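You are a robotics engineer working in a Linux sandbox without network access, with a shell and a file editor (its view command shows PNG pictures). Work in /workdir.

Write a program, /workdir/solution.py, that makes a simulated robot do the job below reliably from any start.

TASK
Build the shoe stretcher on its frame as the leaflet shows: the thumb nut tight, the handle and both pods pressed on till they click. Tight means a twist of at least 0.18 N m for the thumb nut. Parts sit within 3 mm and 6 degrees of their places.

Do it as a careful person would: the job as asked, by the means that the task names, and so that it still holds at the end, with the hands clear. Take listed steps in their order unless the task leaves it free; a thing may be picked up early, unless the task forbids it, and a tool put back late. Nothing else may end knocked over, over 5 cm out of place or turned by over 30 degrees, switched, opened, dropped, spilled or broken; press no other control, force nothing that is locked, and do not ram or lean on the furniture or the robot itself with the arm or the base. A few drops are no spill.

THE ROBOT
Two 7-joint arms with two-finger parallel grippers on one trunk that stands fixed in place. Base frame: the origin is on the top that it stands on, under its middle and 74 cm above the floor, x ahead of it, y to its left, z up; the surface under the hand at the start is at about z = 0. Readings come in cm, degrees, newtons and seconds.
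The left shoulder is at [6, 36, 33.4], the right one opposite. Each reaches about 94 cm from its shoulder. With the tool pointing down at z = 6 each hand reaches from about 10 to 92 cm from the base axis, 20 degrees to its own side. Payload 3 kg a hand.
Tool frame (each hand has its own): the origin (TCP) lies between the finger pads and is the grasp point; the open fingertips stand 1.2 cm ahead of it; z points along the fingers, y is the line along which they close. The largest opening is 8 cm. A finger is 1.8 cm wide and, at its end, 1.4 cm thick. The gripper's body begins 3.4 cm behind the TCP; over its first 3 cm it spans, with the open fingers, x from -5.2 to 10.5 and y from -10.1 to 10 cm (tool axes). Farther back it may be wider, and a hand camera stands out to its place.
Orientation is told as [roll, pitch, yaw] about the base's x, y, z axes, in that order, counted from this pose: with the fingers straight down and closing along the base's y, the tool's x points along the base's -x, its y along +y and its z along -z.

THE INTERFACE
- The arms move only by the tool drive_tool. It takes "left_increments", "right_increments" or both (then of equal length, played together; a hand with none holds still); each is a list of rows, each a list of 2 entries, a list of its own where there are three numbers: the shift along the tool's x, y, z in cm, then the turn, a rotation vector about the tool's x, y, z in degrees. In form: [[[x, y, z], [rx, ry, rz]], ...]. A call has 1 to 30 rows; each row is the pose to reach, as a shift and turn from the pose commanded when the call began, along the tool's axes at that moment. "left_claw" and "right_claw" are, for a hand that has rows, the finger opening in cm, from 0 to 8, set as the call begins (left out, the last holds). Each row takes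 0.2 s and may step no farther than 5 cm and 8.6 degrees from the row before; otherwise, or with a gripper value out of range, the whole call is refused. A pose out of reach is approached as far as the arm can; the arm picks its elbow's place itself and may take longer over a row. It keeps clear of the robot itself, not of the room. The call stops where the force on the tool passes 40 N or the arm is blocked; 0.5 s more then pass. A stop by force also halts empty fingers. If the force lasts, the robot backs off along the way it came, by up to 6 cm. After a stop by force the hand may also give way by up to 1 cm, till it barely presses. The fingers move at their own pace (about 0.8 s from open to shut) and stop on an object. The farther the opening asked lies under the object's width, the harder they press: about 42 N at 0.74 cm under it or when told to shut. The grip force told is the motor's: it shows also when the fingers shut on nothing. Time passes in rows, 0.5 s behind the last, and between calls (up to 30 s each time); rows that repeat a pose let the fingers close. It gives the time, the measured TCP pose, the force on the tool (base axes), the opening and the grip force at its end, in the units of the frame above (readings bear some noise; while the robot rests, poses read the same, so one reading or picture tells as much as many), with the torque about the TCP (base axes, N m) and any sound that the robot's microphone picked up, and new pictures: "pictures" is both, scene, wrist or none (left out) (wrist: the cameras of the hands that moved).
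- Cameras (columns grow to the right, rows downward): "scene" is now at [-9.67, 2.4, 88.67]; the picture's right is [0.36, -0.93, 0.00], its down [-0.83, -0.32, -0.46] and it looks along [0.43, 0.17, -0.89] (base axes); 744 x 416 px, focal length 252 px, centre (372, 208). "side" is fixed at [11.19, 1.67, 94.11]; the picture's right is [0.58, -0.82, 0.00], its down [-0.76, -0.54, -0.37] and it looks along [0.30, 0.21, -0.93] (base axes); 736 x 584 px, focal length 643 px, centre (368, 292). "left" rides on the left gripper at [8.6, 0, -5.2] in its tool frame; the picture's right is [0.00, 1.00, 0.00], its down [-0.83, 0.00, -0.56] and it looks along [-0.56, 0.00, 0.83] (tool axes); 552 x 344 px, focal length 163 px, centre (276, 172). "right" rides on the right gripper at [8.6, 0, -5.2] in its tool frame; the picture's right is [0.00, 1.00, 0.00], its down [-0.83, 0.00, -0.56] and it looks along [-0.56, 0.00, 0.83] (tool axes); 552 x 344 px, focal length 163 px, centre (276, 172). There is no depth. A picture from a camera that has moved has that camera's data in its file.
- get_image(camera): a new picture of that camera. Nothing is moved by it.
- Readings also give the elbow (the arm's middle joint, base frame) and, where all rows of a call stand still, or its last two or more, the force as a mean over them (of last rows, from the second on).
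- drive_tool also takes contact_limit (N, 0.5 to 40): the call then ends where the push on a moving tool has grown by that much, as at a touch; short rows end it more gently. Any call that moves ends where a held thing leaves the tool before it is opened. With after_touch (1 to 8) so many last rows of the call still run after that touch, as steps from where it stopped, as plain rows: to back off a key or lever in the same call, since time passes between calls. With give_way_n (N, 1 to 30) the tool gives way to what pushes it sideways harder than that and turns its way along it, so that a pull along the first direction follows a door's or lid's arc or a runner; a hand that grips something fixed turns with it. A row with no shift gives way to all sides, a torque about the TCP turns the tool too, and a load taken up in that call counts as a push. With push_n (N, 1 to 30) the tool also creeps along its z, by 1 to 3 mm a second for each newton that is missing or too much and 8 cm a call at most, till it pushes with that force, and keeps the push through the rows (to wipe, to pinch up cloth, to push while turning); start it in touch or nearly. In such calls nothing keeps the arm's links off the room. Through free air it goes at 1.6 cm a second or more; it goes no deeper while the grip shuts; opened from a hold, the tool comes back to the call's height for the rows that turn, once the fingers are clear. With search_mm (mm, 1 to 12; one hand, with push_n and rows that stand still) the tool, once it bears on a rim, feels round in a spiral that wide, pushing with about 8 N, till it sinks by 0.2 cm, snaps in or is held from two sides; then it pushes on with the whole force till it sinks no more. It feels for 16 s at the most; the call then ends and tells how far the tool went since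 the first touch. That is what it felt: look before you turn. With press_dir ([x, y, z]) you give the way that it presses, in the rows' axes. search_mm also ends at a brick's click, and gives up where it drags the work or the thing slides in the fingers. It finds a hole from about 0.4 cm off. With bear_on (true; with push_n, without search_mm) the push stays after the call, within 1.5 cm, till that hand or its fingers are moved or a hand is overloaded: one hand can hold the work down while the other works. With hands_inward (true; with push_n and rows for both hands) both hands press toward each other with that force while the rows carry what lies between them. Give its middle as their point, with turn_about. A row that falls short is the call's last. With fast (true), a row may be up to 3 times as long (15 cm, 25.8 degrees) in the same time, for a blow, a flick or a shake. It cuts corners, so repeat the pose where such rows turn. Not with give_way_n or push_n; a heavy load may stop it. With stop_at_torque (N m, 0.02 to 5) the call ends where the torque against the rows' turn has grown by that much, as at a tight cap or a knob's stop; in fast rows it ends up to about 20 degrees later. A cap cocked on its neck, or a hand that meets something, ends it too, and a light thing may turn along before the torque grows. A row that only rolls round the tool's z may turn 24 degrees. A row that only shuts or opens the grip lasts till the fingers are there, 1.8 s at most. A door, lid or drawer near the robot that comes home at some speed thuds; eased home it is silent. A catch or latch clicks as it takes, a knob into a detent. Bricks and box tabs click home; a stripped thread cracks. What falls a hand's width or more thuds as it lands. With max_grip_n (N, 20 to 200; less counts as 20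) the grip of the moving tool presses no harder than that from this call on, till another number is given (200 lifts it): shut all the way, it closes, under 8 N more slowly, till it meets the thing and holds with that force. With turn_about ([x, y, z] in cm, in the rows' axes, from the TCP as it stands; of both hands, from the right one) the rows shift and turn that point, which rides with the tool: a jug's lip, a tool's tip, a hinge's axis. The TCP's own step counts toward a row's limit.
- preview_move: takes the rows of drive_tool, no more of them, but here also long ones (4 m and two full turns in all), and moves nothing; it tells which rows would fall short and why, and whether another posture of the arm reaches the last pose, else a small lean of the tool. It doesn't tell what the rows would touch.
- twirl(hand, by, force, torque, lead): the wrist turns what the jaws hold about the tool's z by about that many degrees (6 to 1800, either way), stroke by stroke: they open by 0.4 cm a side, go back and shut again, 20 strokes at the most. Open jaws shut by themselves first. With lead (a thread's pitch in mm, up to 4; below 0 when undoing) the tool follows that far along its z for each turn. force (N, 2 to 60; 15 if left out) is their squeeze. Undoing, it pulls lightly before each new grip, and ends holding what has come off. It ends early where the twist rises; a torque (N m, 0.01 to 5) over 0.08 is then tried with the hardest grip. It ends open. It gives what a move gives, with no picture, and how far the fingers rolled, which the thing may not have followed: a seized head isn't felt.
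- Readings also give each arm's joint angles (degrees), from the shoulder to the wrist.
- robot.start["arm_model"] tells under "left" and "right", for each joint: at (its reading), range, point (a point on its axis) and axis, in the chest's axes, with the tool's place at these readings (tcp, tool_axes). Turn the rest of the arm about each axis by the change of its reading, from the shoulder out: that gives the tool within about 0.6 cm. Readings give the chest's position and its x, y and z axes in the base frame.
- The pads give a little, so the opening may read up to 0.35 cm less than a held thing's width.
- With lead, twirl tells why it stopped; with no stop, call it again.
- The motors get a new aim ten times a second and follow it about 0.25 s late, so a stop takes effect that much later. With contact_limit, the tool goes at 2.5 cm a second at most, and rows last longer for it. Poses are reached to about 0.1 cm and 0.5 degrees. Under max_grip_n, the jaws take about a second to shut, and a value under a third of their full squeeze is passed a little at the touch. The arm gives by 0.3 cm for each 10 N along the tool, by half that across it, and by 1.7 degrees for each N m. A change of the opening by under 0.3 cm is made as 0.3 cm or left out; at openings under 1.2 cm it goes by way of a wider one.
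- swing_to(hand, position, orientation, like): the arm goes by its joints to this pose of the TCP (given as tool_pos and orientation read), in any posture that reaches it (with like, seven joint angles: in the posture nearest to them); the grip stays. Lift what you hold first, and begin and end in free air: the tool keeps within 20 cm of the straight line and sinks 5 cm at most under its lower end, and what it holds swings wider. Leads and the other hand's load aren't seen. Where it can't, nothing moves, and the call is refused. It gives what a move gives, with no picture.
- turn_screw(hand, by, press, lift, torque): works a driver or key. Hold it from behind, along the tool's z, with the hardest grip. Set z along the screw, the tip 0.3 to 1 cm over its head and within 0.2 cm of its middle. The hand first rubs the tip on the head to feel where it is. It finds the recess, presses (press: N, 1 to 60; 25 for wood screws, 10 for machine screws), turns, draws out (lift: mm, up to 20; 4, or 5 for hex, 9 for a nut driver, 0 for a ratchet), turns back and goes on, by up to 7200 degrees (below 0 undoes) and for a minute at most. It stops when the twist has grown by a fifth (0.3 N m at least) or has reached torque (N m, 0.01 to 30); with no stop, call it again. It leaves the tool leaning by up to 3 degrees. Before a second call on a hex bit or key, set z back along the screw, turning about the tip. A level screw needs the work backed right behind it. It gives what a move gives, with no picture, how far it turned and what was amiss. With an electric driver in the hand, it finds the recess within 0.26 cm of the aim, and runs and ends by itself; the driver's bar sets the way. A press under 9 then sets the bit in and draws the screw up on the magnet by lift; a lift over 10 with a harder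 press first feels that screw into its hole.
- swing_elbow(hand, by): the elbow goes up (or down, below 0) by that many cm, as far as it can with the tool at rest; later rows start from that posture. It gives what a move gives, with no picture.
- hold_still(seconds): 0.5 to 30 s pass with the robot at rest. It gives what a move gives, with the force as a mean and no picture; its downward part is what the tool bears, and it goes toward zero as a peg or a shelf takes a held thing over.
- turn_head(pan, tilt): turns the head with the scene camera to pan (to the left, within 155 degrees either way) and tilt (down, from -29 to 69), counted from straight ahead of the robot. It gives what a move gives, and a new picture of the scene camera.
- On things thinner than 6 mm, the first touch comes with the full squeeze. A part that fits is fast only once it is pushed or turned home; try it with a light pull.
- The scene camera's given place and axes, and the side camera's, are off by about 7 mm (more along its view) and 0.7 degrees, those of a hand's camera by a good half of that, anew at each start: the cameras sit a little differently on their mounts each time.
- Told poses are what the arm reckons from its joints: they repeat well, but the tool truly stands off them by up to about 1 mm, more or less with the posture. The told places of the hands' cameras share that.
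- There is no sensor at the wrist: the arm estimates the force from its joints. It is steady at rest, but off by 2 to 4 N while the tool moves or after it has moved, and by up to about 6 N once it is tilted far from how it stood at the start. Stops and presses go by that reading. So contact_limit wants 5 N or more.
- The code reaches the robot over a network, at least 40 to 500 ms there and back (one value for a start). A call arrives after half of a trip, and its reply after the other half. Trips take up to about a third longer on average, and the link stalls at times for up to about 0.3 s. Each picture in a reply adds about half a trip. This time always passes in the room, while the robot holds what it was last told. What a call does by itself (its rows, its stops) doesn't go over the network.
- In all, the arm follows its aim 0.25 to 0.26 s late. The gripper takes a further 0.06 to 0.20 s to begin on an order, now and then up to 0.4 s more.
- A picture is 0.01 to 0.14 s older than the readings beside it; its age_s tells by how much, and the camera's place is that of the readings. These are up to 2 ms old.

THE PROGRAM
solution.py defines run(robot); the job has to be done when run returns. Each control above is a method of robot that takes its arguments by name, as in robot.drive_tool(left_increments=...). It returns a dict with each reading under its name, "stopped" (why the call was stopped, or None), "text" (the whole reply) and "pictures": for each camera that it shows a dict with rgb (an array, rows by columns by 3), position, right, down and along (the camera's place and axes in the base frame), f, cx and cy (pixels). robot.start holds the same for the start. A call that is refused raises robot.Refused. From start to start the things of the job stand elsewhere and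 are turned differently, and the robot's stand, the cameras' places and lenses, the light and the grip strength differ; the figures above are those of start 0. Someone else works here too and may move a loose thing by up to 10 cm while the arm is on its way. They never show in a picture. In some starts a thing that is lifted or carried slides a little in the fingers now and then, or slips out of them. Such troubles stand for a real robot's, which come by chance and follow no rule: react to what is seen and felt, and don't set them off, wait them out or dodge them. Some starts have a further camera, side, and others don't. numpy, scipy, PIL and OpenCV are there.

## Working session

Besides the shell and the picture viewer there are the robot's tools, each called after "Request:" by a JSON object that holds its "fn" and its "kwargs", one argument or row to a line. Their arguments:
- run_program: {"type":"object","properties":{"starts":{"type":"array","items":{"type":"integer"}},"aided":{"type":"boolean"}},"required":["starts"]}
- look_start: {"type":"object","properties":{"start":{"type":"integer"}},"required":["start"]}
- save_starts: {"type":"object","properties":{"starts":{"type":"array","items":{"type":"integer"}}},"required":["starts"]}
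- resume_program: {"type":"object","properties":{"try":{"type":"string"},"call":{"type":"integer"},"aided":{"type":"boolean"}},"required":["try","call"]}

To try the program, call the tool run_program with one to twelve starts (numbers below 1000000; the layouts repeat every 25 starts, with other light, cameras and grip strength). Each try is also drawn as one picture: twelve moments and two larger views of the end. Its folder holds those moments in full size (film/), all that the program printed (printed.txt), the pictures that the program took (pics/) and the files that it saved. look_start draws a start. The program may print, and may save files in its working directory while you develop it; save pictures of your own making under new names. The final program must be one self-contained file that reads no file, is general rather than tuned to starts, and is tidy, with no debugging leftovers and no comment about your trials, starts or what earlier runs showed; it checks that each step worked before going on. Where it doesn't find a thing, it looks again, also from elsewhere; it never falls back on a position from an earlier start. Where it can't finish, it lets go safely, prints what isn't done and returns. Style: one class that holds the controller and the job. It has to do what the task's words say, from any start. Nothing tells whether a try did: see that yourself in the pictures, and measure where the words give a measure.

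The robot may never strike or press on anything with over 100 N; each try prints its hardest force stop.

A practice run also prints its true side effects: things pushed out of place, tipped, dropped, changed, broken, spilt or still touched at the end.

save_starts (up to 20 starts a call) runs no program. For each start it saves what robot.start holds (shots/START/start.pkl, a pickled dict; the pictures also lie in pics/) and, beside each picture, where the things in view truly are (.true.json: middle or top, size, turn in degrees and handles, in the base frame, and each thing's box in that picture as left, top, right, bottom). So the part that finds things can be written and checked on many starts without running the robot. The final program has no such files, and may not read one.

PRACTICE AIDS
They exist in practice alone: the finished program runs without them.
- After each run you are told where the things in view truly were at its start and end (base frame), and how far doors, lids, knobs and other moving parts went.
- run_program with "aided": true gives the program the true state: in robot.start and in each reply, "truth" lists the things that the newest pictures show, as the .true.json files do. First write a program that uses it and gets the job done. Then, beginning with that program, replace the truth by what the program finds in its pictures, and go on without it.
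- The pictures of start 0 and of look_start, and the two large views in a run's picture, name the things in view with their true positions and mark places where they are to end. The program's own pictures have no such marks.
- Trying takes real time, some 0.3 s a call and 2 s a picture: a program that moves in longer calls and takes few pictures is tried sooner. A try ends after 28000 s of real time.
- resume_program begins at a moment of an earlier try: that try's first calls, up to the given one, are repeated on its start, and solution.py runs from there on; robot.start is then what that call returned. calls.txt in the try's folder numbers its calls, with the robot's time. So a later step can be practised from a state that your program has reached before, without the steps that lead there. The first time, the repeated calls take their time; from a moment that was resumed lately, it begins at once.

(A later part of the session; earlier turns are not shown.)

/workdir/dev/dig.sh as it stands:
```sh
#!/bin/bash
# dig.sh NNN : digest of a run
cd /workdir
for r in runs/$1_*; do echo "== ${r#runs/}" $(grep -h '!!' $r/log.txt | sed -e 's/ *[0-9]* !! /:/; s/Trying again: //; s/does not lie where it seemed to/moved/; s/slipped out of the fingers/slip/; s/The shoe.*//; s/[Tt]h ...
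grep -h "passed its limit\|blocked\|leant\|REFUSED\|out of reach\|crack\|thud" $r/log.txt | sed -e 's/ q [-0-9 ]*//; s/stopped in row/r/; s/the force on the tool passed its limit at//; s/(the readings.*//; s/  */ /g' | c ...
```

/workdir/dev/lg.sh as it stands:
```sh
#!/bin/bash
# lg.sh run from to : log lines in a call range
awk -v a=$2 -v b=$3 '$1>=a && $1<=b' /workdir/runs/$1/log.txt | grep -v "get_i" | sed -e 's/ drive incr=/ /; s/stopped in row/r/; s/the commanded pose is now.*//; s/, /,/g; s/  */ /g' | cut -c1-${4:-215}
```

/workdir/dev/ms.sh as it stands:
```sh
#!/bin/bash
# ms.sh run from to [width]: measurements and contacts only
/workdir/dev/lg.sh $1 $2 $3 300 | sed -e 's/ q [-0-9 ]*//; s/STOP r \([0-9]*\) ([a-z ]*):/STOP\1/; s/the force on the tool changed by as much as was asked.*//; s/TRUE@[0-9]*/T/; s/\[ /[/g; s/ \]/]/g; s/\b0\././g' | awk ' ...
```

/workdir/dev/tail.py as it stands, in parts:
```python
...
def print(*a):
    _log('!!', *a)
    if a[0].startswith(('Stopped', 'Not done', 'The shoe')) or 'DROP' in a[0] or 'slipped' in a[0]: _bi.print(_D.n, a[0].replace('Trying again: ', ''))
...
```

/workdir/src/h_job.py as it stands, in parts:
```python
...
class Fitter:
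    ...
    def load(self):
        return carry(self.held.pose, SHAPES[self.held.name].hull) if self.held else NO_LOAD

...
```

```bash
cd /workdir; export OMP_NUM_THREADS=1; ./mk.sh; python dev/lint.py solution.py; grep -n "clicks" solution.py; ./mk.sh dev
sed -n 1,40p src/a_math.py
```

```text
1995 solution.py
undefined set()
unused ['__init__']
self? set()
2053 solution.py
"""Builds the shoe stretcher on its frame with two arms and their hand cameras.

Lengths are in cm, angles in degrees. A pose is a 4 x 4 matrix. Every part is a small mesh; it is
found and measured by matching the edges of that mesh with the pictures.
"""
import re
from collections import Counter
from contextlib import suppress
from itertools import islice, product
from types import SimpleNamespace as Record

import cv2
import numpy as np
from numpy.linalg import inv, norm
from scipy.spatial.transform import Rotation


# ---------------------------------------------------------------- poses

def unit(v):
    return v / (norm(v, axis=-1, keepdims=True) + 1e-12)


def pose(shift=(0, 0, 0), roll=0, pitch=0, yaw=0):
    T = np.eye(4)
    T[:3, :3] = Rotation.from_euler("xyz", [roll, pitch, yaw], degrees=True).as_matrix()
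    T[:3, 3] = shift
    return T


def nudge(step):
    """The pose of a shift and a rotation vector."""
    T = np.eye(4)
    T[:3, :3] = Rotation.from_rotvec(step[3:], degrees=True).as_matrix()
    T[:3, 3] = step[:3]
    return T


def step_of(T):
    return np.r_[T[:3, 3], Rotation.from_matrix(T[:3, :3]).as_rotvec(degrees=True)]
```

Request:
{"fn": "run_program", "kwargs": {
  "starts": [403,409,511,512,513,514,515,516,517,518,519,520]
}}

```text
start 403: the program ran to its end; ended at 1467 s after 422 calls; force stops 0; side effects: none; picture: runs/039_start403/film.png
truly, at the start (base frame, cm): left toe half middle [52.3, -4.1, 2.2], turned -90.0 degrees; right toe half middle [23.6, -4.7, 2.2], turned -85.0 degrees; heel block middle [40.3, 37.7, 2.2], turned 172.0 degrees; cone spindle middle [28.0, 24.7, 2.6], turned 88.0 degrees; knurled wheel middle [47.0, 28.8, 3.4], turned 94.0 degrees; yoke plate middle [47.5, 22.5, 1.8], turned -86.0 degrees; thumb nut middle [11.3, 18.3, 0.7], turned -21.0 degrees; stretcher handle middle [28.6, 38.5, 2.6], turned 88.0 degrees; white bunion pod middle [15.5, 10.6, 0.8], turned -41.0 degrees; blue bunion pod middle [40.4, -9.7, 0.8], turned -120.0 degrees; leaflet middle [64.6, 12.0, 13.3], turned -90.0 degrees; fittings board middle [47.8, 18.8, 1.0], turned -86.0 degrees; stretcher frame middle [36.5, 9.8, 4.0], turned -90.0 degrees; green strap middle [43.5, 56.5, 0.4]; green strap end middle [33.7, 56.6, 0.6], turned -90.0 degrees; green strap end middle [53.3, 56.6, 0.6], turned -90.0 degrees
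truly, at the end (base frame, cm): left toe half middle [38.8, 3.3, 3.6], turned -89.0 degrees; right toe half middle [34.3, 3.3, 3.6], turned -90.0 degrees; heel block middle [36.4, 17.0, 3.6], turned -90.0 degrees; cone spindle middle [36.4, 16.1, 3.8], turned -180.0 degrees; knurled wheel middle [36.3, 22.1, 3.7], turned -179.0 degrees; yoke plate middle [36.5, 6.6, 5.9], turned -90.0 degrees; thumb nut middle [36.5, 5.5, 6.8], turned -51.0 degrees; stretcher handle middle [36.3, 25.3, 3.8], turned -179.0 degrees; white bunion pod middle [20.9, 7.4, 0.8], turned -81.0 degrees; blue bunion pod middle [40.4, -9.7, 0.8], turned -120.0 degrees; stretcher frame middle [36.5, 9.7, 4.0], turned -90.0 degrees; fittings board middle [47.8, 18.8, 1.0], turned -86.0 degrees; spindle rest middle [28.1, 28.3, 1.2], turned -92.0 degrees; leaflet middle [64.6, 12.0, 13.3], turned -90.0 degrees; red strap end middle [35.6, 62.6, 0.6], turned -90.0 degrees; cork sandal sole middle [43.5, 73.1, 2.0], turned 0.0 degrees
421 Stopped: the white pod could not be mounted.
422 Not done: white pod, blue pod.

start 409: the program ran to its end; ended at 909 s after 339 calls; force stops 0; side effects: none; picture: runs/039_start409/film.png
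truly, at the start (base frame, cm): left toe half middle [44.4, -8.6, 2.2], turned -75.0 degrees; right toe half middle [25.7, -10.9, 2.2], turned -111.0 degrees; heel block middle [10.2, 10.8, 2.2], turned -41.0 degrees; cone spindle middle [26.6, 19.9, 2.6], turned 82.0 degrees; knurled wheel middle [47.4, 29.1, 3.4], turned 97.0 degrees; yoke plate middle [48.2, 22.8, 1.8], turned -83.0 degrees; thumb nut middle [47.0, 2.8, 0.7], turned 127.0 degrees; stretcher handle middle [28.5, 33.6, 2.6], turned 82.0 degrees; white bunion pod middle [13.1, 0.7, 0.8], turned -123.0 degrees; blue bunion pod middle [50.0, 35.7, 0.8], turned 9.0 degrees; leaflet middle [64.6, 12.0, 13.3], turned -90.0 degrees; fittings board middle [48.7, 19.2, 1.0], turned -83.0 degrees; wing nut middle [52.3, -25.1, 1.2], turned -90.0 degrees; rubber top piece middle [45.0, -23.0, 0.4], turned -80.0 degrees; green strap end middle [53.3, 56.6, 0.6], turned -90.0 degrees; green strap middle [43.5, 56.5, 0.4]
truly, at the end (base frame, cm): left toe half middle [38.7, 3.3, 3.6], turned -90.0 degrees; right toe half middle [34.2, 3.3, 3.6], turned -90.0 degrees; heel block middle [36.4, 17.0, 3.6], turned -90.0 degrees; cone spindle middle [36.5, 16.1, 3.8], turned 180.0 degrees; knurled wheel middle [36.5, 21.9, 3.7], turned 179.0 degrees; yoke plate middle [36.5, 6.6, 5.9], turned -90.0 degrees; thumb nut middle [36.5, 5.6, 6.8], turned 5.0 degrees; stretcher handle middle [36.5, 25.3, 3.8], turned 179.0 degrees; white bunion pod middle [38.9, 2.3, 4.3], turned -115.0 degrees; blue bunion pod middle [34.0, 1.4, 4.0], turned -142.0 degrees; stretcher frame middle [36.5, 9.7, 4.0], turned -90.0 degrees; fittings board middle [48.7, 19.2, 1.0], turned -83.0 degrees; spindle rest middle [27.1, 23.5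, 1.2], turned -98.0 degrees; pale lift middle [36.4, -23.0, 0.4], turned -95.0 degrees; dark lift middle [27.5, -22.9, 0.4], turned -83.0 degrees; leaflet middle [64.6, 12.0, 13.3], turned -90.0 degrees
272 the white pod slipped out of the fingers.
339 The shoe stretcher is built.

start 511: the program ran to its end; ended at 935 s after 555 calls; force stops 0; side effects: none; picture: runs/039_start511/film.png
truly, at the start (base frame, cm): left toe half middle [47.7, -7.0, 2.2], turned -105.0 degrees; right toe half middle [19.4, -2.2, 2.2], turned -53.0 degrees; heel block middle [31.5, 41.0, 2.2], turned -164.0 degrees; cone spindle middle [22.8, 17.9, 2.6], turned 79.0 degrees; knurled wheel middle [48.9, 31.5, 3.4], turned 85.0 degrees; yoke plate middle [48.3, 25.2, 1.8], turned -95.0 degrees; thumb nut middle [36.5, 28.7, 0.7], turned 85.0 degrees; stretcher handle middle [25.6, 31.4, 2.6], turned 79.0 degrees; white bunion pod middle [29.3, -0.7, 0.8], turned -165.0 degrees; blue bunion pod middle [43.4, 5.0, 0.8], turned 150.0 degrees; leaflet middle [64.6, 12.0, 13.3], turned -90.0 degrees; green strap end middle [33.7, 56.6, 0.6], turned -90.0 degrees; green strap middle [43.5, 56.5, 0.4]; red strap end middle [35.6, 62.6, 0.6], turned -90.0 degrees; red strap middle [43.5, 62.6, 0.4]; green strap end middle [53.3, 56.6, 0.6], turned -90.0 degrees
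truly, at the end (base frame, cm): left toe half middle [38.9, 3.3, 3.6], turned -90.0 degrees; right toe half middle [34.3, 3.3, 3.6], turned -90.0 degrees; heel block middle [19.4, -5.3, 2.2], turned -80.0 degrees; cone spindle middle [36.6, 16.0, 4.6], turned 87.0 degrees; knurled wheel middle [48.9, 31.5, 3.4], turned 85.0 degrees; yoke plate middle [48.3, 25.2, 1.8], turned -95.0 degrees; thumb nut middle [36.5, 28.7, 0.7], turned 85.0 degrees; stretcher handle middle [25.6, 31.4, 2.6], turned 79.0 degrees; white bunion pod middle [29.3, -0.7, 0.8], turned -165.0 degrees; blue bunion pod middle [43.4, 5.0, 0.8], turned 150.0 degrees; stretcher frame middle [36.6, 9.7, 4.0], turned -90.0 degrees; pale lift middle [36.4, -23.0, 0.4], turned -95.0 degrees; dark lift middle [27.5, -22.9, 0.4], turned -83.0 degrees; rubber top piece middle [45.0, -23.0, 0.4], turned -80.0 degrees; oxblood lift middle [25.7, -30.8, 0.4], turned -80.0 degrees; wooden caul middle [46.2, -43.0, 1.8], turned -90.0 degrees
554 Stopped: the heel could not be mounted.
555 Not done: heel, yoke, nut, wheel, handle, white pod, blue pod.

start 512: the program ran to its end; ended at 801 s after 304 calls; force stops 0; side effects: none; picture: runs/039_start512/film.png
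truly, at the start (base frame, cm): left toe half middle [43.7, -5.9, 2.2], turned -88.0 degrees; right toe half middle [22.6, -1.4, 2.2], turned -117.0 degrees; heel block middle [35.2, 34.8, 2.2], turned -174.0 degrees; cone spindle middle [20.0, 17.1, 2.6], turned 76.0 degrees; knurled wheel middle [47.4, 28.7, 3.4], turned 95.0 degrees; yoke plate middle [48.0, 22.3, 1.8], turned -85.0 degrees; thumb nut middle [31.0, 27.3, 0.7], turned -150.0 degrees; stretcher handle middle [23.3, 30.4, 2.6], turned 76.0 degrees; white bunion pod middle [32.4, -7.5, 0.8], turned -106.0 degrees; blue bunion pod middle [38.0, 28.6, 0.8], turned 7.0 degrees; leaflet middle [64.6, 12.0, 13.3], turned -90.0 degrees; green strap end middle [53.3, 56.6, 0.6], turned -90.0 degrees; green strap middle [43.5, 56.5, 0.4]; red strap end middle [51.4, 62.6, 0.6], turned -90.0 degrees; wing nut middle [52.3, -25.1, 1.2], turned -90.0 degrees; rubber top piece middle [45.0, -23.0, 0.4], turned -80.0 degrees
truly, at the end (base frame, cm): left toe half middle [38.7, 3.4, 3.6], turned -90.0 degrees; right toe half middle [34.1, 3.4, 3.6], turned -90.0 degrees; heel block middle [36.4, 17.1, 3.6], turned -90.0 degrees; cone spindle middle [36.4, 16.1, 3.8], turned -180.0 degrees; knurled wheel middle [36.4, 22.0, 3.7], turned 180.0 degrees; yoke plate middle [36.4, 6.7, 5.9], turned -90.0 degrees; thumb nut middle [36.4, 5.6, 6.8], turned 85.0 degrees; stretcher handle middle [36.3, 25.4, 3.8], turned -180.0 degrees; white bunion pod middle [38.9, 2.4, 4.3], turned -96.0 degrees; blue bunion pod middle [33.9, 1.4, 4.0], turned -141.0 degrees; stretcher frame middle [36.4, 9.8, 4.0], turned -90.0 degrees; fittings board middle [48.3, 18.7, 1.0], turned -85.0 degrees; spindle rest middle [20.9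, 20.6, 1.2], turned -104.0 degrees; pale lift middle [36.4, -23.0, 0.4], turned -95.0 degrees; dark lift middle [27.5, -22.9, 0.4], turned -83.0 degrees; leaflet middle [64.6, 12.0, 13.3], turned -90.0 degrees
304 The shoe stretcher is built.

start 513: the program ran to its end; ended at 1249 s after 418 calls; force stops 9, the hardest at 90 N; side effects: none; picture: runs/039_start513/film.png
truly, at the start (base frame, cm): left toe half middle [43.1, -5.1, 2.2], turned -90.0 degrees; right toe half middle [19.9, -4.6, 2.2], turned -100.0 degrees; heel block middle [34.6, 28.9, 2.2], turned -138.0 degrees; cone spindle middle [17.4, 14.8, 2.6], turned 66.0 degrees; knurled wheel middle [43.6, 33.3, 3.4], turned 101.0 degrees; yoke plate middle [44.8, 27.1, 1.8], turned -79.0 degrees; thumb nut middle [41.5, 40.4, 0.7], turned -81.0 degrees; stretcher handle middle [23.1, 27.3, 2.6], turned 66.0 degrees; white bunion pod middle [54.4, 36.0, 0.8], turned 7.0 degrees; blue bunion pod middle [62.1, 38.3, 0.8], turned -135.0 degrees; leaflet middle [64.6, 12.0, 13.3], turned -90.0 degrees; stretcher frame middle [36.5, 9.8, 4.0], turned -90.0 degrees; green strap middle [43.5, 56.5, 0.4]; green strap end middle [53.3, 56.6, 0.6], turned -90.0 degrees; fittings board middle [45.5, 23.5, 1.0], turned -79.0 degrees; red strap end middle [51.4, 62.6, 0.6], turned -90.0 degrees
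truly, at the end (base frame, cm): left toe half middle [38.8, 3.3, 3.6], turned -90.0 degrees; right toe half middle [34.3, 3.3, 3.6], turned -90.0 degrees; heel block middle [36.5, 17.0, 3.6], turned -90.0 degrees; cone spindle middle [36.5, 16.1, 3.8], turned 179.0 degrees; knurled wheel middle [36.6, 21.9, 3.7], turned 179.0 degrees; yoke plate middle [36.5, 6.6, 5.9], turned -91.0 degrees; thumb nut middle [36.5, 5.5, 6.8], turned -111.0 degrees; stretcher handle middle [36.6, 25.3, 3.8], turned 179.0 degrees; white bunion pod middle [39.0, 2.3, 4.3], turned -54.0 degrees; blue bunion pod middle [34.1, 1.3, 4.0], turned 176.0 degrees; stretcher frame middle [36.5, 9.7, 4.0], turned -90.0 degrees; spindle rest middle [18.8, 18.0, 1.2], turned -115.0 degrees; pale lift middle [36.4, -23.0, 0.4], turned -95.0 degrees; dark lift middle [27.5, -22.9, 0.4], turned -83.0 degrees; fittings board middle [45.5, 23.5, 1.0], turned -79.0 degrees; leaflet middle [64.8, 12.0, 13.3], turned -90.0 degrees
418 The shoe stretcher is built.

start 514: the program ran to its end; ended at 741 s after 307 calls; force stops 0; side effects: none; picture: runs/039_start514/film.png
truly, at the start (base frame, cm): left toe half middle [48.3, -4.2, 2.2], turned -77.0 degrees; right toe half middle [17.5, 2.8, 2.2], turned -78.0 degrees; heel block middle [52.6, 43.9, 2.2], turned -37.0 degrees; cone spindle middle [25.4, 19.8, 2.6], turned 89.0 degrees; knurled wheel middle [49.2, 34.2, 3.4], turned 79.0 degrees; yoke plate middle [48.0, 28.0, 1.8], turned -101.0 degrees; thumb nut middle [46.3, 8.3, 0.7], turned -88.0 degrees; stretcher handle middle [25.8, 33.6, 2.6], turned 89.0 degrees; white bunion pod middle [31.8, 15.1, 0.8], turned -134.0 degrees; blue bunion pod middle [12.4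, 13.9, 0.8], turned -59.0 degrees; leaflet middle [64.6, 17.0, 13.3], turned -90.0 degrees; wing nut middle [52.3, -20.1, 1.2], turned -90.0 degrees; rubber top piece middle [45.0, -18.0, 0.4], turned -80.0 degrees; pale lift middle [36.4, -18.0, 0.4], turned -95.0 degrees; leaflet middle [64.6, -38.0, 13.3], turned -90.0 degrees; green strap middle [43.5, 61.5, 0.4]
truly, at the end (base frame, cm): left toe half middle [38.7, 8.3, 3.6], turned -90.0 degrees; right toe half middle [34.1, 8.3, 3.6], turned -90.0 degrees; heel block middle [36.4, 22.0, 3.6], turned -90.0 degrees; cone spindle middle [36.4, 21.1, 3.8], turned 180.0 degrees; knurled wheel middle [36.4, 26.9, 3.7], turned 0.0 degrees; yoke plate middle [36.4, 11.6, 5.9], turned -90.0 degrees; thumb nut middle [36.4, 10.6, 6.8], turned -164.0 degrees; stretcher handle middle [36.4, 30.3, 3.8], turned 180.0 degrees; white bunion pod middle [38.9, 7.4, 4.3], turned -76.0 degrees; blue bunion pod middle [33.9, 6.4, 4.0], turned -149.0 degrees; stretcher frame middle [36.4, 14.7, 4.0], turned -90.0 degrees; spindle rest middle [25.5, 23.3, 1.2], turned -91.0 degrees; fittings board middle [47.2, 24.4, 1.0], turned -101.0 degrees; pale lift middle [36.4, -18.0, 0.4], turned -95.0 degrees; dark lift middle [27.5, -17.9, 0.4], turned -83.0 degrees; leaflet middle [64.6, 17.0, 13.3], turned -90.0 degrees
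307 The shoe stretcher is built.

start 515: the program ran to its end; ended at 793 s after 316 calls; force stops 0; side effects: none; picture: runs/039_start515/film.png
truly, at the start (base frame, cm): left toe half middle [48.2, -9.7, 2.2], turned -90.0 degrees; right toe half middle [22.0, -6.9, 2.2], turned -89.0 degrees; heel block middle [34.5, 35.4, 2.2], turned -118.0 degrees; cone spindle middle [22.2, 14.1, 2.6], turned 98.0 degrees; knurled wheel middle [48.5, 28.5, 3.4], turned 90.0 degrees; yoke plate middle [48.5, 22.2, 1.8], turned -90.0 degrees; thumb nut middle [30.3, 3.1, 0.7], turned -25.0 degrees; stretcher handle middle [20.3, 27.7, 2.6], turned 98.0 degrees; white bunion pod middle [52.5, 16.0, 0.8], turned 149.0 degrees; blue bunion pod middle [37.7, 26.5, 0.8], turned 154.0 degrees; green strap end middle [53.3, 56.6, 0.6], turned -90.0 degrees; green strap middle [43.5, 56.5, 0.4]; red strap end middle [51.4, 62.6, 0.6], turned -90.0 degrees; red strap middle [43.5, 62.6, 0.4]; green strap end middle [33.7, 56.6, 0.6], turned -90.0 degrees; leaflet middle [64.6, 12.0, 13.3], turned -90.0 degrees
truly, at the end (base frame, cm): left toe half middle [38.7, 3.3, 3.6], turned -90.0 degrees; right toe half middle [34.2, 3.3, 3.6], turned -90.0 degrees; heel block middle [36.5, 16.9, 3.6], turned -90.0 degrees; cone spindle middle [36.5, 16.1, 3.8], turned 0.0 degrees; knurled wheel middle [36.5, 21.9, 3.7], turned 0.0 degrees; yoke plate middle [36.4, 6.6, 5.9], turned -91.0 degrees; thumb nut middle [36.5, 5.6, 6.8], turned -51.0 degrees; stretcher handle middle [36.4, 25.3, 3.8], turned 180.0 degrees; white bunion pod middle [38.9, 2.3, 4.3], turned -61.0 degrees; blue bunion pod middle [34.0, 1.4, 4.0], turned -159.0 degrees; stretcher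 frame middle [36.5, 9.7, 4.0], turned -90.0 degrees; spindle rest middle [21.8, 17.6, 1.2], turned -82.0 degrees; fittings board middle [48.5, 18.5, 1.0], turned -90.0 degrees; pale lift middle [36.3, -23.0, 0.4], turned -95.0 degrees; dark lift middle [27.5, -22.9, 0.4], turned -83.0 degrees; leaflet middle [64.6, 12.0, 13.3], turned -90.0 degrees
316 The shoe stretcher is built.

start 516: the program ran to its end; ended at 831 s after 344 calls; force stops 0; side effects: none; picture: runs/039_start516/film.png
truly, at the start (base frame, cm): left toe half middle [48.8, -0.8, 2.2], turned -115.0 degrees; right toe half middle [20.4, 8.8, 2.2], turned -70.0 degrees; heel block middle [39.0, 39.9, 2.2], turned 16.0 degrees; cone spindle middle [23.0, 27.8, 2.6], turned 108.0 degrees; knurled wheel middle [48.9, 37.6, 3.4], turned 84.0 degrees; yoke plate middle [49.0, 31.2, 1.8], turned -89.0 degrees; thumb nut middle [33.5, 2.4, 0.7], turned -153.0 degrees; stretcher handle middle [18.7, 40.9, 2.6], turned 108.0 degrees; white bunion pod middle [41.5, 31.1, 0.8], turned -117.0 degrees; blue bunion pod middle [49.5, 44.8, 0.8], turned -91.0 degrees; rubber top piece middle [45.0, -13.0, 0.4], turned -80.0 degrees; wing nut middle [52.3, -15.2, 1.2], turned -90.0 degrees; pale lift middle [36.3, -13.0, 0.4], turned -95.0 degrees; leaflet middle [64.6, 22.0, 13.3], turned -90.0 degrees; stretcher frame middle [36.5, 19.8, 4.0], turned -90.0 degrees; dark lift middle [27.5, -12.9, 0.4], turned -83.0 degrees
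truly, at the end (base frame, cm): left toe half middle [38.7, 13.2, 3.6], turned -90.0 degrees; right toe half middle [34.2, 13.3, 3.6], turned -90.0 degrees; heel block middle [36.5, 26.9, 3.6], turned -90.0 degrees; cone spindle middle [36.4, 26.1, 3.8], turned 1.0 degrees; knurled wheel middle [36.4, 31.9, 3.7], turned 0.0 degrees; yoke plate middle [36.5, 16.6, 5.9], turned -90.0 degrees; thumb nut middle [36.4, 15.5, 6.8], turned -173.0 degrees; stretcher handle middle [36.4, 35.3, 3.8], turned -180.0 degrees; white bunion pod middle [38.9, 12.3, 4.3], turned -68.0 degrees; blue bunion pod middle [34.0, 11.3, 4.0], turned -47.0 degrees; stretcher frame middle [36.4, 19.7, 4.0], turned -90.0 degrees; fittings board middle [49.2, 27.6, 1.0], turned -89.0 degrees; pale lift middle [36.3, -13.0, 0.4], turned -95.0 degrees; spindle rest middle [21.9, 31.2, 1.2], turned -72.0 degrees; dark lift middle [27.5, -12.9, 0.4], turned -83.0 degrees; leaflet middle [64.6, 22.0, 13.3], turned -90.0 degrees
344 The shoe stretcher is built.

start 517: the program ran to its end; ended at 841 s after 351 calls; force stops 0; side effects: none; picture: runs/039_start517/film.png
truly, at the start (base frame, cm): left toe half middle [49.6, -4.7, 2.2], turned -105.0 degrees; right toe half middle [25.7, 1.6, 2.2], turned -97.0 degrees; heel block middle [39.1, 33.7, 2.2], turned 124.0 degrees; cone spindle middle [27.0, 22.1, 2.6], turned 99.0 degrees; knurled wheel middle [49.3, 27.6, 3.4], turned 93.0 degrees; yoke plate middle [49.6, 21.2, 1.8], turned -87.0 degrees; thumb nut middle [54.0, 43.0, 0.7], turned 42.0 degrees; stretcher handle middle [24.8, 35.6, 2.6], turned 99.0 degrees; white bunion pod middle [41.5, 26.9, 0.8], turned 137.0 degrees; blue bunion pod middle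 [31.4, 9.2, 0.8], turned 120.0 degrees; leaflet middle [64.6, 12.0, 13.3], turned -90.0 degrees; green strap end middle [53.3, 56.6, 0.6], turned -90.0 degrees; green strap middle [43.5, 56.5, 0.4]; red strap end middle [51.4, 62.6, 0.6], turned -90.0 degrees; red strap middle [43.5, 62.6, 0.4]; green strap end middle [33.7, 56.6, 0.6], turned -90.0 degrees
truly, at the end (base frame, cm): left toe half middle [38.8, 3.3, 3.6], turned -90.0 degrees; right toe half middle [34.2, 3.3, 3.6], turned -90.0 degrees; heel block middle [36.4, 16.9, 3.6], turned -90.0 degrees; cone spindle middle [36.4, 16.1, 3.8], turned 1.0 degrees; knurled wheel middle [36.4, 21.9, 3.7], turned 1.0 degrees; yoke plate middle [36.5, 6.6, 5.9], turned -91.0 degrees; thumb nut middle [36.4, 5.5, 6.8], turned -21.0 degrees; stretcher handle middle [36.4, 25.3, 3.8], turned 5.0 degrees; white bunion pod middle [39.0, 2.3, 4.3], turned -62.0 degrees; blue bunion pod middle [34.0, 1.3, 4.0], turned -139.0 degrees; stretcher frame middle [36.4, 9.7, 4.0], turned -90.0 degrees; fittings board middle [49.8, 17.6, 1.0], turned -87.0 degrees; pale lift middle [36.3, -23.0, 0.4], turned -95.0 degrees; dark lift middle [27.5, -22.9, 0.4], turned -83.0 degrees; spindle rest middle [26.4, 25.6, 1.2], turned -81.0 degrees; leaflet middle [64.6, 12.0, 13.3], turned -90.0 degrees
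58 the left half slipped out of the fingers.
351 The shoe stretcher is built.

start 518: the program ran to its end; ended at 919 s after 398 calls; force stops 0; side effects: none; picture: runs/039_start518/film.png
truly, at the start (base frame, cm): left toe half middle [50.4, -2.0, 2.2], turned -101.0 degrees; right toe half middle [26.8, -1.4, 2.2], turned -64.0 degrees; heel block middle [51.9, 39.6, 2.2], turned -166.0 degrees; cone spindle middle [27.7, 20.5, 2.6], turned 98.0 degrees; knurled wheel middle [50.1, 29.6, 3.4], turned 90.0 degrees; yoke plate middle [50.1, 23.3, 1.8], turned -90.0 degrees; thumb nut middle [41.7, 33.4, 0.7], turned -71.0 degrees; stretcher handle middle [25.8, 34.1, 2.6], turned 98.0 degrees; white bunion pod middle [16.6, 9.7, 0.8], turned -8.0 degrees; blue bunion pod middle [34.2, 29.5, 0.8], turned 93.0 degrees; leaflet middle [64.6, 12.0, 13.3], turned -90.0 degrees; fittings board middle [50.1, 19.6, 1.0], turned -90.0 degrees; stretcher frame middle [36.5, 9.8, 4.0], turned -90.0 degrees; green strap middle [43.5, 56.5, 0.4]; green strap end middle [33.7, 56.6, 0.6], turned -90.0 degrees; green strap end middle [53.3, 56.6, 0.6], turned -90.0 degrees
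truly, at the end (base frame, cm): left toe half middle [38.7, 3.3, 3.6], turned -90.0 degrees; right toe half middle [34.2, 3.3, 3.6], turned -90.0 degrees; heel block middle [36.4, 16.9, 3.6], turned -90.0 degrees; cone spindle middle [36.4, 16.0, 3.8], turned 179.0 degrees; knurled wheel middle [36.4, 21.9, 3.7], turned 0.0 degrees; yoke plate middle [36.4, 6.5, 5.9], turned -91.0 degrees; thumb nut middle [36.4, 5.5, 6.8], turned -113.0 degrees; stretcher handle middle [36.5, 25.3, 3.8], turned 180.0 degrees; white bunion pod middle [38.9, 2.3, 4.3], turned -83.0 degrees; blue bunion pod middle [34.0, 1.3, 4.0], turned -137.0 degrees; stretcher frame middle [36.4, 9.7, 4.0], turned -90.0 degrees; spindle rest middle [27.3, 24.0, 1.2], turned -83.0 degrees; pale lift middle [36.3, -23.0, 0.4], turned -95.0 degrees; dark lift middle [27.5, -22.9, 0.4], turned -83.0 degrees; leaflet middle [64.6, 12.0, 13.3], turned -90.0 degrees; rubber top piece middle [45.0, -23.0, 0.4], turned -80.0 degrees
68 the left half slipped out of the fingers.
150 the yoke slipped out of the fingers.
398 The shoe stretcher is built.

start 519: the program ran to its end; ended at 811 s after 298 calls; force stops 0; side effects: none; picture: runs/039_start519/film.png
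truly, at the start (base frame, cm): left toe half middle [43.0, -11.1, 2.2], turned -91.0 degrees; right toe half middle [27.4, -6.3, 2.2], turned -73.0 degrees; heel block middle [31.9, 27.7, 2.2], turned 144.0 degrees; cone spindle middle [20.2, 18.0, 2.6], turned 79.0 degrees; knurled wheel middle [48.8, 27.7, 3.4], turned 91.0 degrees; yoke plate middle [48.9, 21.4, 1.8], turned -89.0 degrees; thumb nut middle [40.8, 26.1, 0.7], turned 148.0 degrees; stretcher handle middle [22.8, 31.5, 2.6], turned 79.0 degrees; white bunion pod middle [29.8, 11.2, 0.8], turned 34.0 degrees; blue bunion pod middle [30.2, 35.4, 0.8], turned 112.0 degrees; green strap middle [43.5, 56.5, 0.4]; green strap end middle [53.3, 56.6, 0.6], turned -90.0 degrees; green strap end middle [33.7, 56.6, 0.6], turned -90.0 degrees; red strap middle [43.5, 62.6, 0.4]; red strap end middle [51.4, 62.6, 0.6], turned -90.0 degrees; leaflet middle [64.6, 12.0, 13.3], turned -90.0 degrees
truly, at the end (base frame, cm): left toe half middle [38.8, 3.3, 3.6], turned -91.0 degrees; right toe half middle [34.2, 3.3, 3.6], turned -90.0 degrees; heel block middle [36.5, 17.0, 3.6], turned -90.0 degrees; cone spindle middle [36.5, 16.1, 3.8], turned 179.0 degrees; knurled wheel middle [36.6, 22.0, 3.7], turned 0.0 degrees; yoke plate middle [36.4, 6.6, 5.9], turned -91.0 degrees; thumb nut middle [36.5, 5.5, 6.8], turned 81.0 degrees; stretcher handle middle [36.7, 25.3, 3.8], turned 179.0 degrees; white bunion pod middle [38.9, 2.3, 4.3], turned -79.0 degrees; blue bunion pod middle [34.0, 1.4, 4.0], turned -146.0 degrees; stretcher frame middle [36.5, 9.7, 4.0], turned -90.0 degrees; fittings board middle [49.0, 17.7, 1.0], turned -89.0 degrees; spindle rest middle [20.9, 21.5, 1.2], turned -101.0 degrees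; pale lift middle [36.3, -23.0, 0.4], turned -95.0 degrees; dark lift middle [27.5, -22.9, 0.4], turned -83.0 degrees; leaflet middle [64.6, 12.0, 13.3], turned -90.0 degrees
298 The shoe stretcher is built.

start 520: the program ran to its end; ended at 1016 s after 338 calls; force stops 1, the hardest at 46 N; side effects: none; picture: runs/039_start520/film.png
truly, at the start (base frame, cm): left toe half middle [49.8, 15.0, 2.2], turned -96.0 degrees; right toe half middle [15.1, 20.7, 2.2], turned -82.0 degrees; heel block middle [37.7, 53.1, 2.2], turned 73.0 degrees; cone spindle middle [22.1, 39.4, 2.6], turned 96.0 degrees; knurled wheel middle [49.0, 48.0, 3.4], turned 92.0 degrees; yoke plate middle [49.2, 41.6, 1.8], turned -88.0 degrees; thumb nut middle [34.8, 8.5, 0.7], turned -17.0 degrees; stretcher handle middle [20.7, 53.0, 2.6], turned 96.0 degrees; white bunion pod middle [21.3, 61.0, 0.8], turned -31.0 degrees; blue bunion pod middle [49.3, 55.3, 0.8], turned -52.0 degrees; spindle rest middle [21.7, 42.9, 1.2], turned -84.0 degrees; stretcher frame middle [36.5, 29.8, 4.0], turned -90.0 degrees; fittings board middle [49.3, 38.0, 1.0], turned -88.0 degrees; leaflet middle [64.6, 32.0, 13.3], turned -90.0 degrees; wing nut middle [52.3, -5.1, 1.2], turned -90.0 degrees; rubber top piece middle [45.0, -3.0, 0.4], turned -80.0 degrees
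truly, at the end (base frame, cm): left toe half middle [38.7, 23.3, 3.6], turned -90.0 degrees; right toe half middle [34.2, 23.3, 3.6], turned -90.0 degrees; heel block middle [36.4, 37.0, 3.6], turned -90.0 degrees; cone spindle middle [36.4, 36.1, 3.8], turned 180.0 degrees; knurled wheel middle [36.4, 42.1, 3.7], turned 0.0 degrees; yoke plate middle [36.5, 26.5, 5.9], turned -89.0 degrees; thumb nut middle [36.5, 25.5, 6.8], turned -88.0 degrees; stretcher handle middle [36.4, 45.4, 3.8], turned 179.0 degrees; white bunion pod middle [38.9, 22.3, 4.3], turned 13.0 degrees; blue bunion pod middle [34.0, 21.3, 4.0], turned -122.0 degrees; stretcher frame middle [36.5, 29.7, 4.0], turned -90.0 degrees; leaflet middle [64.6, 32.0, 13.3], turned -90.0 degrees; pale lift middle [36.3, -3.0, 0.4], turned -95.0 degrees; rubber top piece middle [45.0, -3.0, 0.4], turned -80.0 degrees; fittings board middle [49.3, 38.0, 1.0], turned -88.0 degrees; dark lift middle [27.5, -2.9, 0.4], turned -83.0 degrees
338 The shoe stretcher is built.
```

```bash
cd /workdir; export OMP_NUM_THREADS=1; dev/dig.sh 039 | cut -c1-700
```

```text
== 039_start403 354:white pod moved. 356:white pod moved. 378:white pod moved. 388:white pod moved. 421:Stopped: white pod could not be mounted. 422:Not done: white pod, blue pod. cpu 2746 | tw 7.8 TQ 11:2
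== 039_start409 59:right half moved. 256:white pod moved. 272:white pod slip. 339: cpu 325 | tw 7.86 TQ 125:3
== 039_start511 151:heel would not go home. 204:heel would not go home. 261:heel would not go home. 318:heel would not go home. 373:heel would not go home. 426:heel would not go home. 481:heel would not go home. 536:heel would not go home. 554:Stopped: heel could not be mounted. 555:Not done: heel, yoke, nut, wheel, handle, white pod, blue pod. cpu 303 | tw
== 039_start512 224:handle moved. 304: cpu 175 | tw 7.8 TQ 91:3
== 039_start513 262:white pod moved. 310:no way to a pose was found. 321:no way to a pose was found. 332:no way to a pose was found. 342:no way to a pose was found. 352:blue pod moved. 418: cpu 533 | tw 7.95 TQ 119:3
299 879 . L drive incr=20 claw=0.0 > [64.93, 39.53, 20.65] [-0.5, -14.8, -90.1] F [-1.3, -0.8, 1.0] o 0.0STOP r 18 (left hand): 54 N (the reading 
302 883 . L drive incr=11 claw=0.0 > [65.17, 39.75, 24.64] [3.3, -14.4, -91.6] F [-0.2, -2.0, -0.4] o 0.0STOP r 5 (left hand): 46 N 
303 884 . L drive incr=8 claw=0.0 > [65.11, 39.83, 24.36] [2.4, -14.5, -91.3] F [0.3, -1.3, 0.5] o 0.0STOP r 3 (left hand): 40 N 
== 039_start514 307: cpu 167 | tw 7.88 TQ 503:5
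== 039_start515 316: cpu 222 | tw 7.82 TQ 12:2
== 039_start516 344: cpu 257 | tw 7.79 TQ 41:2
241 585 . L drive incr=4 > [36.57, 39.98, 7.02] [0.1, -0.3, -88.7] F [-0.8, -0.8, 0.7] o 2.33STOP r 4 (left hand): the arm was blocked (arm near the robot's body); the command 
== 039_start517 58:left half slip. 140:heel moved. 243:handle moved. 351: cpu 375 | tw 7.9 TQ 44:3
== 039_start518 68:left half slip. 150:yoke slip. 238:wheel moved. 291:no way to a pose was found. 398: cpu 255 | tw 7.8 TQ 2:2
277 689 . L drive incr=1 > [26.21, 34.03, 3.34] [0.1, -29.9, -176.1] F [0.9, 0.9, -0.2] o 4.7{'left hand out of reach, approached as far as the arm can': "row 1 (row 1: the arm would meet th
278 690 . L drive incr=6 > [26.43, 34.07, 3.44] [0.0, -29.5, -176.1] F [-0.2, 1.2, -0.9] o 4.7{'left hand out of reach, approached as far as the arm can': "row 1 (row 1: the arm would meet t
279 690 . L drive incr=12 > [26.43, 34.07, 3.44] [0.0, -29.5, -176.1] F [0.0, 1.3, -0.8] o 4.7{'left hand out of reach, approached as far as the arm can': "row 1 (row 1: the arm would meet t
== 039_start519 298: cpu 302 | tw 7.88 TQ 108:3
== 039_start520 232:white pod moved. 240:white pod moved. 242:white pod moved. 338: cpu 421 | tw 7.71 TQ 350:5
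335 1011 . L drive incr=15 push=30 pres=[0.0, -0.0, 1.0] > [34.0, 21.41, 6.41] [0.1, -0.6, -120.4] F [0.2, 1.1, 0.3] o 0.06STOP r 3 (left hand): 46 N 
```

```bash
cd /workdir; export OMP_NUM_THREADS=1; dev/ms.sh 039_start511 100 152 185; python dev/v_look.py 039_start511 $(grep "SEAT spindle" runs/039_start511/log.txt | awk '{print $1}' | sort -u | head -2 | paste -sd,) 3 "(170,50,400,280)"
```

```text
100 198 MEAS spindle s0.65 slid [-.1 .03 -.03 .37 -8.2 -.15] miss [.01 -.01 -1.58] [6.7 . -.3] fr [-.01 -.01 .04] c [36.49 16.21 4.94] 
101 201 . R 7 cont=13 > [36.44,19.04,4.67] [-.1,1.7,-89.7] F [-1.6,-2.4,10.4] o .72
102 201 MEAS spindle s0.56 slid [-.09 .04 -.02 .26 -6.23 -.14] miss [-.01 -.06 -.77] [4.5 . -.2] fr [-.03 -.02 .04] c [36.5 16.26 4.28] 
103 203 . R 6 cont=9 > [36.43,19.09,4.67] [-.2,1.8,-89.6] F [-.2,1.1,.9] o .72STOP4 
104 203 MEAS spindle s0.59 slid [-.11 .04 -.02 .29 -6.59 -.01] miss [.01 -.07 -.81] [4.8 . -.2] fr [-.03 -.01 .03] c [36.48 16.29 4.29] 
105 205 . R 6 cont=14 > [36.44,19.08,4.67] [-.2,1.8,-89.7] F [-.8,.2,1.0] o .72STOP6 
106 205 MEAS spindle s0.56 slid [-.24 .05 -.02 .16 -1.6 -.33] miss [-.03 .02 -.18] [-.2 -. -.4] fr [-.03 -.01 .05] c [36.52 16.2 4.05] 
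109 208 SEAT spindle s0.53 off [.01 -. .05] [-.1 . .3] 
109 208 PLAN heel left mount c2.1 take [30.45 40.71 3.38] 0,15,16 put [36.53 15.88 4.79] 0,15,90 w7.5 n24 1.0s
114 221 SEE heel 2.20 [31.5 41.1 2.2] hd -164 up [-. -. 1.] 1 
114 221 SEE heel 2.20 [31.5 41.1 2.2] hd -164 up [-. -. 1.] 1 
116 227 . L 13 cont=10 > [30.42,40.75,3.45] [.0,15.2,16.0] F [1.5,1.4,.4] o 7.54
117 229 . L 1 claw=.0 > [30.41,40.76,3.45] [.0,14.8,16.4] F [1.3,1.3,.3] o 5.38
121 233 MEAS heel s0.62 slid [-.19 -.01 .42 -.02 1. -.08] miss [.13 -.12 -4.8] [1.1 -.2 .5] fr [.06 -.06 .02] c [36.46 17.1 8.42] 
123 234 MEAS heel s0.73 slid [-.3 -.01 .48 .01 .44 .06] miss [.01 -.13 -4.51] [-.5 .2 -.3] fr [.05 -.04 .03] c [36.55 17.08 8.14] 
125 236 MEAS heel s0.72 slid [-.34 -.01 .5 .12 .34 .24] miss [-.01 -.02 -4.52] [-.6 .3 -.1] fr [.05 -.05 .03] c [36.58 16.94 8.15] 
126 239 . L 8 cont=7 > [36.61,15.6,8.94] [-.2,14.0,90.6] F [.5,2.2,-.3] o 5.29
127 239 MEAS heel s0.71 slid [-.35 -.01 .51 .16 .33 .25] miss [-.05 -.01 -3.56] [-.7 .4 -.1] fr [.06 -.04 .02] c [36.62 16.95 7.18] 
128 242 . L 15 cont=9 > [36.59,15.63,6.31] [-.2,14.0,90.6] F [-.7,3.5,1.3] o 5.29STOP11 
129 242 MEAS heel s0.74 slid [-.34 -.01 .49 .07 1.81 .16] miss [-.04 .02 -.91] [.8 .2 -.2] fr [.05 -.07 .04] c [36.6 16.94 4.55] 
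130 244 . L 6 cont=14 > [36.58,15.69,6.25] [-.2,14.0,90.6] F [-.7,5.6,2.0] o 5.29STOP4 
131 244 MEAS heel s0.71 slid [-.35 -.01 .47 -.12 3.51 .05] miss [-.03 .06 -.83] [2.5 -. -.2] fr [.03 -.05 .04] c [36.58 16.99 4.47] 
134 248 SEAT heel s0.81 off [.01 . .76] [-2. .4 .2] 
137 255 . L 9 claw=.0 > [36.43,16.9,9.82] [-.2,-.3,90.4] F [.5,1.4,1.7] o .0
138 258 . L 11 cont=8 > [36.56,17.07,7.92] [.1,.2,90.5] F [.1,.9,1.9] o .0STOP10 
139 259 . L 20 cont=15 > [36.56,17.05,7.91] [.2,.2,90.5] F [-1.1,.2,3.6] o .0STOP3 
141 261 SEAT heel s0.83 off [. .02 .74] [-2. .3 .] 
142 263 . L 2 claw=.0 > [36.54,17.01,9.72] [-.1,-.3,90.1] F [-.2,1.6,-.7] o .0
143 266 . L 10 cont=8 > [36.5,17.0,7.94] [-.1,-.2,90.1] F [-2.2,2.7,1.5] o .0STOP10 
144 267 . L 20 cont=15 > [36.51,17.02,7.93] [-.1,.2,90.4] F [-3.1,2.9,2.7] o .0STOP4 
146 268 SEAT heel s0.81 off [. .03 .73] [-1.9 .3 .2] 
147 271 . L 2 claw=.0 > [36.58,17.04,9.79] [.4,-.3,90.3] F [-.3,1.3,1.3] o .0
148 273 . L 11 cont=8 > [36.54,17.04,7.91] [-.1,-.1,90.3] F [-1.0,2.0,1.6] o .0STOP10 
149 275 . L 20 cont=15 > [36.55,17.03,7.9] [.0,-.1,90.3] F [-1.4,1.9,2.2] o .0STOP4 
151 276 SEAT heel s0.73 off [.01 .03 .77] [-1.8 .2 .1] 
151 276 !! Trying again: the heel would not go home.
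```

View /workdir/pics/look.png

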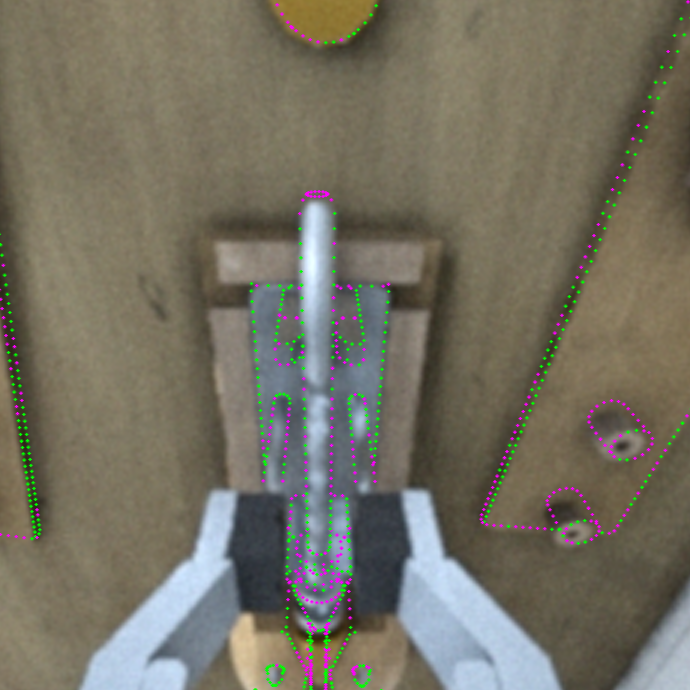

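```bash
cd /workdir; export OMP_NUM_THREADS=1; dev/ms.sh 039_start511 84 100 185; python - <<'E'
import pickle
L=pickle.load(open('/workdir/runs/039_start511/looks.pkl','rb'))
print([l['n'] for l in L if 84<l['n']<200])
E
sed -n 128,171p src/b_shapes.py; grep -h "SEAT spindle" runs/03[789]*/log.txt | awk '{print $5,$7,$8,$9,$10}' | tr '\n' ';' | sed 's/ \+/ /g'
```

```text
 87 182 SEE spindle 1.71 [22.84 17.88 2.65] hd -101 up [-. . 1.] 1 
 87 182 SEE spindle 1.77 [22.97 18.47 2.65] hd -101 up [. . 1.] 1 
 89 187 . R 13 cont=10 > [23.49,21.12,3.35] [.4,.1,-101.1] F [.3,.2,1.4] o 2.34
 90 189 . R 1 claw=.0 > [23.5,21.13,3.29] [.4,.1,-101.1] F [.9,.2,1.4] o .73
 94 192 MEAS spindle s0.61 slid [-. .04 -.01 .28 -3.92 .15] miss [-.14 -.13 -3.19] [3.9 . -.] fr [. -.02 .03] c [36.68 16.33 6.73] 
 96 193 MEAS spindle s0.74 slid [-.1 .04 -.01 .27 -1.97 .02] miss [.04 .09 -1.91] [-2.2 -. -.1] fr [-.03 -.03 .05] c [36.46 16.11 5.92] 
 98 195 MEAS spindle s0.71 slid [-.11 .04 -.01 .25 -1.65 .05] miss [-. -.01 -2.12] [-.1 -. -.1] fr [-.03 -.03 .05] c [36.49 16.21 5.98] 
 99 198 . R 11 cont=7 > [36.44,19.01,5.22] [-.2,1.5,-89.6] F [-1.2,-.1,2.4] o .72
100 198 MEAS spindle s0.65 slid [-.1 .03 -.03 .37 -8.2 -.15] miss [.01 -.01 -1.58] [6.7 . -.3] fr [-.01 -.01 .04] c [36.49 16.21 4.94] 
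[87, 91, 94, 96, 98, 100, 102, 104, 106, 109, 114, 118, 121, 123, 125, 127, 129, 131, 134, 141, 146, 151, 154, 156, 158, 162, 165, 171, 175, 178, 180, 182, 184, 186, 189, 194, 199]
    steel = [box(-11.55, 11.55, -2.08, 2.08, 1.1, 1.4), pin(4.12, 0, 6.9, 0.29)]
    tray = [box(-12.8, 12.8, -3.3, 3.3, 0, 1)]
    for side in (-1, 1):
        steel += [pin(-7.28, 1.3 * side, 5.6), pin(1.92, 1.6 * side, 6.3), pin(10.5, 1.3 * side, 3.1)]
        tray += [box(-10.65, 10.65, 2.15 * side, 3.3 * side, 1, 1.38), box(11.6 * side, 12.8 * side, -2.95, 2.95, 1, 1.38)]
    for x in (-11.18, -2.27):
        prong = np.array([(0.45, 3.4), (1.09, 3.4), (1.09, 4.8), (0.69, 4.8), (0.45, 4.35)])
        steel += [box(x - 0.3, x + 0.3, -1.09, 1.09, 1.4, 3.4)]
        steel += [along_x(prism(prong * (side, 1), x - 0.3, x + 0.3)) for side in (-1, 1)]
    return mesh({"steel": steel}, bulk=tray)


def cone_spindle():
    shaft = [(0.24, -8.35), (0.39, -8.1), (0.39, 3.55), (0.79, 3.55), (0.79, 3.85), (0.39, 3.85),
             (0.39, 4.67), (0.79, 4.67), (0.79, 5), (0.39, 5), (0.39, 5.5)]
    return mesh({"steel": [along_x(lathe(shaft))], "brass": [along_x(lathe([(0.94, 5.5), (0.98, 5.76), (0.29, 8.45)]))]})


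def round_part(paint, profile, bores=()):
    """x runs the way that the part is pushed on. Bores: pairs of radius and x."""
    rims = [along_x(rim(0, 0, x, radius))[::int(np.sign(x))] for radius, x in bores]
    return mesh({paint: [along_x(lathe(profile, sides=20))]}, rims)


POD = [(0.15, -1.14), (0.46, -1.05), (0.68, -0.86), (0.8, -0.57), (0.79, 0.27), (0.25, 0.27), (0.25, 1), (0.13, 1.16)]
SOCKETS = {"white pod": (0.95, 2.08, 2.7), "blue pod": (1.96, -2.08, 2.4)}
SHAPES = {
    "frame": stretcher_frame(),
    "left half": toe_half(1, SOCKETS["white pod"]),
    "right half": toe_half(-1, SOCKETS["blue pod"]),
    "spindle": cone_spindle(),
    "heel": heel_block(),
    "yoke": mesh({"steel": [prism(mirrored([-1.91, -0.52, 1.93], [2.24, 2.26, 0.69]), -0.15, 0.15)]},
                 [rim(-1.14, 1.6, 0.15, 0.325), rim(-1.14, -1.6, 0.15, 0.325), rim(1.06, 0, 0.15, 0.34)]),
    "nut": round_part("brass", [(1.27, -0.7), (1.27, 0.26), (0.66, 0.26), (0.66, 0.7)], [(0.3, -0.7), (0.3, 0.7)]),
    "wheel": round_part("red", [(1.92, -0.7), (1.92, 0.7)], [(0.45, -0.7), (0.45, 0.7)]),
    "handle": round_part("black", [(0.5, -2.31), (0.92, -2.16), (1.15, -1.98), (1.23, -1.75), (1.23, 2.33)], [(0.41, 2.33)]),
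    "white pod": round_part("white", POD),
    "blue pod": round_part("blue", POD),
    "rest": mesh({"wood": [box(-16.7, 9.4, -2.6, 2.6, 0, 0.4), box(-14.5, -12.1, -1.6, 1.6, 0.4, 2.1)]
                  + [box(*span, -0.8, 0.8, 0.4, 2.3) for span in ((-6.6, -5.6), (1.9, 2.9), (6.4, 7.2))]}),
    "board": mesh({"wood": [box(-8.9, 16.1, -3, 3, 0, 0.4), box(-7.5, -5.3, -1.3, 1.3, 0.4, 2), box(-1, 0.6, -0.8, 0.8, 0.4, 1.6)]
                   + [lathe([(0.7, 0.4), (0.7, 2.1)], (x, 0, 0)) for x in (9.6, 14.2)]}),
}
s0.68 [-0.03 -0.03 -0.03] [-0.1;s0.70 [ 0.01 0. -0.09];s0.66 [-0.02 0.02 -0.04] [-0.3;s0.79 [-0. 0.03 -0.05] [-0.2;s0.61 [ 0.02 -0.01 -0.;s0.54 [-0.04 -0.02 -0.05] [-0.3;s0.66 [-0. -0. -0.03] [-0.5;s0.67 [ 0.01 0.01 -0.04];s0.57 [-0. -0. -0.03] [;s0.61 [ 0.01 0.02 -0.06];s0.67 [-0.02 0.01 -0.09] [-0.2;s0.76 [ 0.02 -0. -0.02];s0.79 [ 0.03 0.01 -0.02];s0.50 [ 0.02 0.02 -0.05];s0.76 [ 0.03 0.02 -0.03];s0.64 [ 0.03 -0.03 -0.01];s0.69 [ 0.01 0.02 -0.04];s0.69 [-0.02 -0.01 -0.08] [-0.6;s0.52 [ 0.02 -0.02 -0.02];s0.63 [-0.03 0.02 -0.03] [0.;s0.76 [-0. 0.02 -0.02] [-0.1;s0.67 [-0.01 -0.02 -0.03] [-0.;s0.76 [ 0.02 0.03 -0.08];s0.78 [0.02 0. 0.03] [;s0.69 [ 0.03 -0.02 0.02];s0.69 [-0.03 -0. -0.06] [;s0.53 [ 0.01 -0. 0.05];s0.57 [ 0.01 -0.01 -0.04];s0.66 [ 0.02 0. -0.07];s0.68 [-0.03 0.01 -0.06] [-0.2;s0.75 [ 0.04 0. -0.02];s0.67 [-0. 0.04 -0.04] [0.;s0.68 [ 0.01 0.01 -0.07];s0.75 [-0.02 0. 0. ];s0.75 [-0.02 -0.01 -0.03] [-0.3;s0.72 [ 0.03 0. -0.06];
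```

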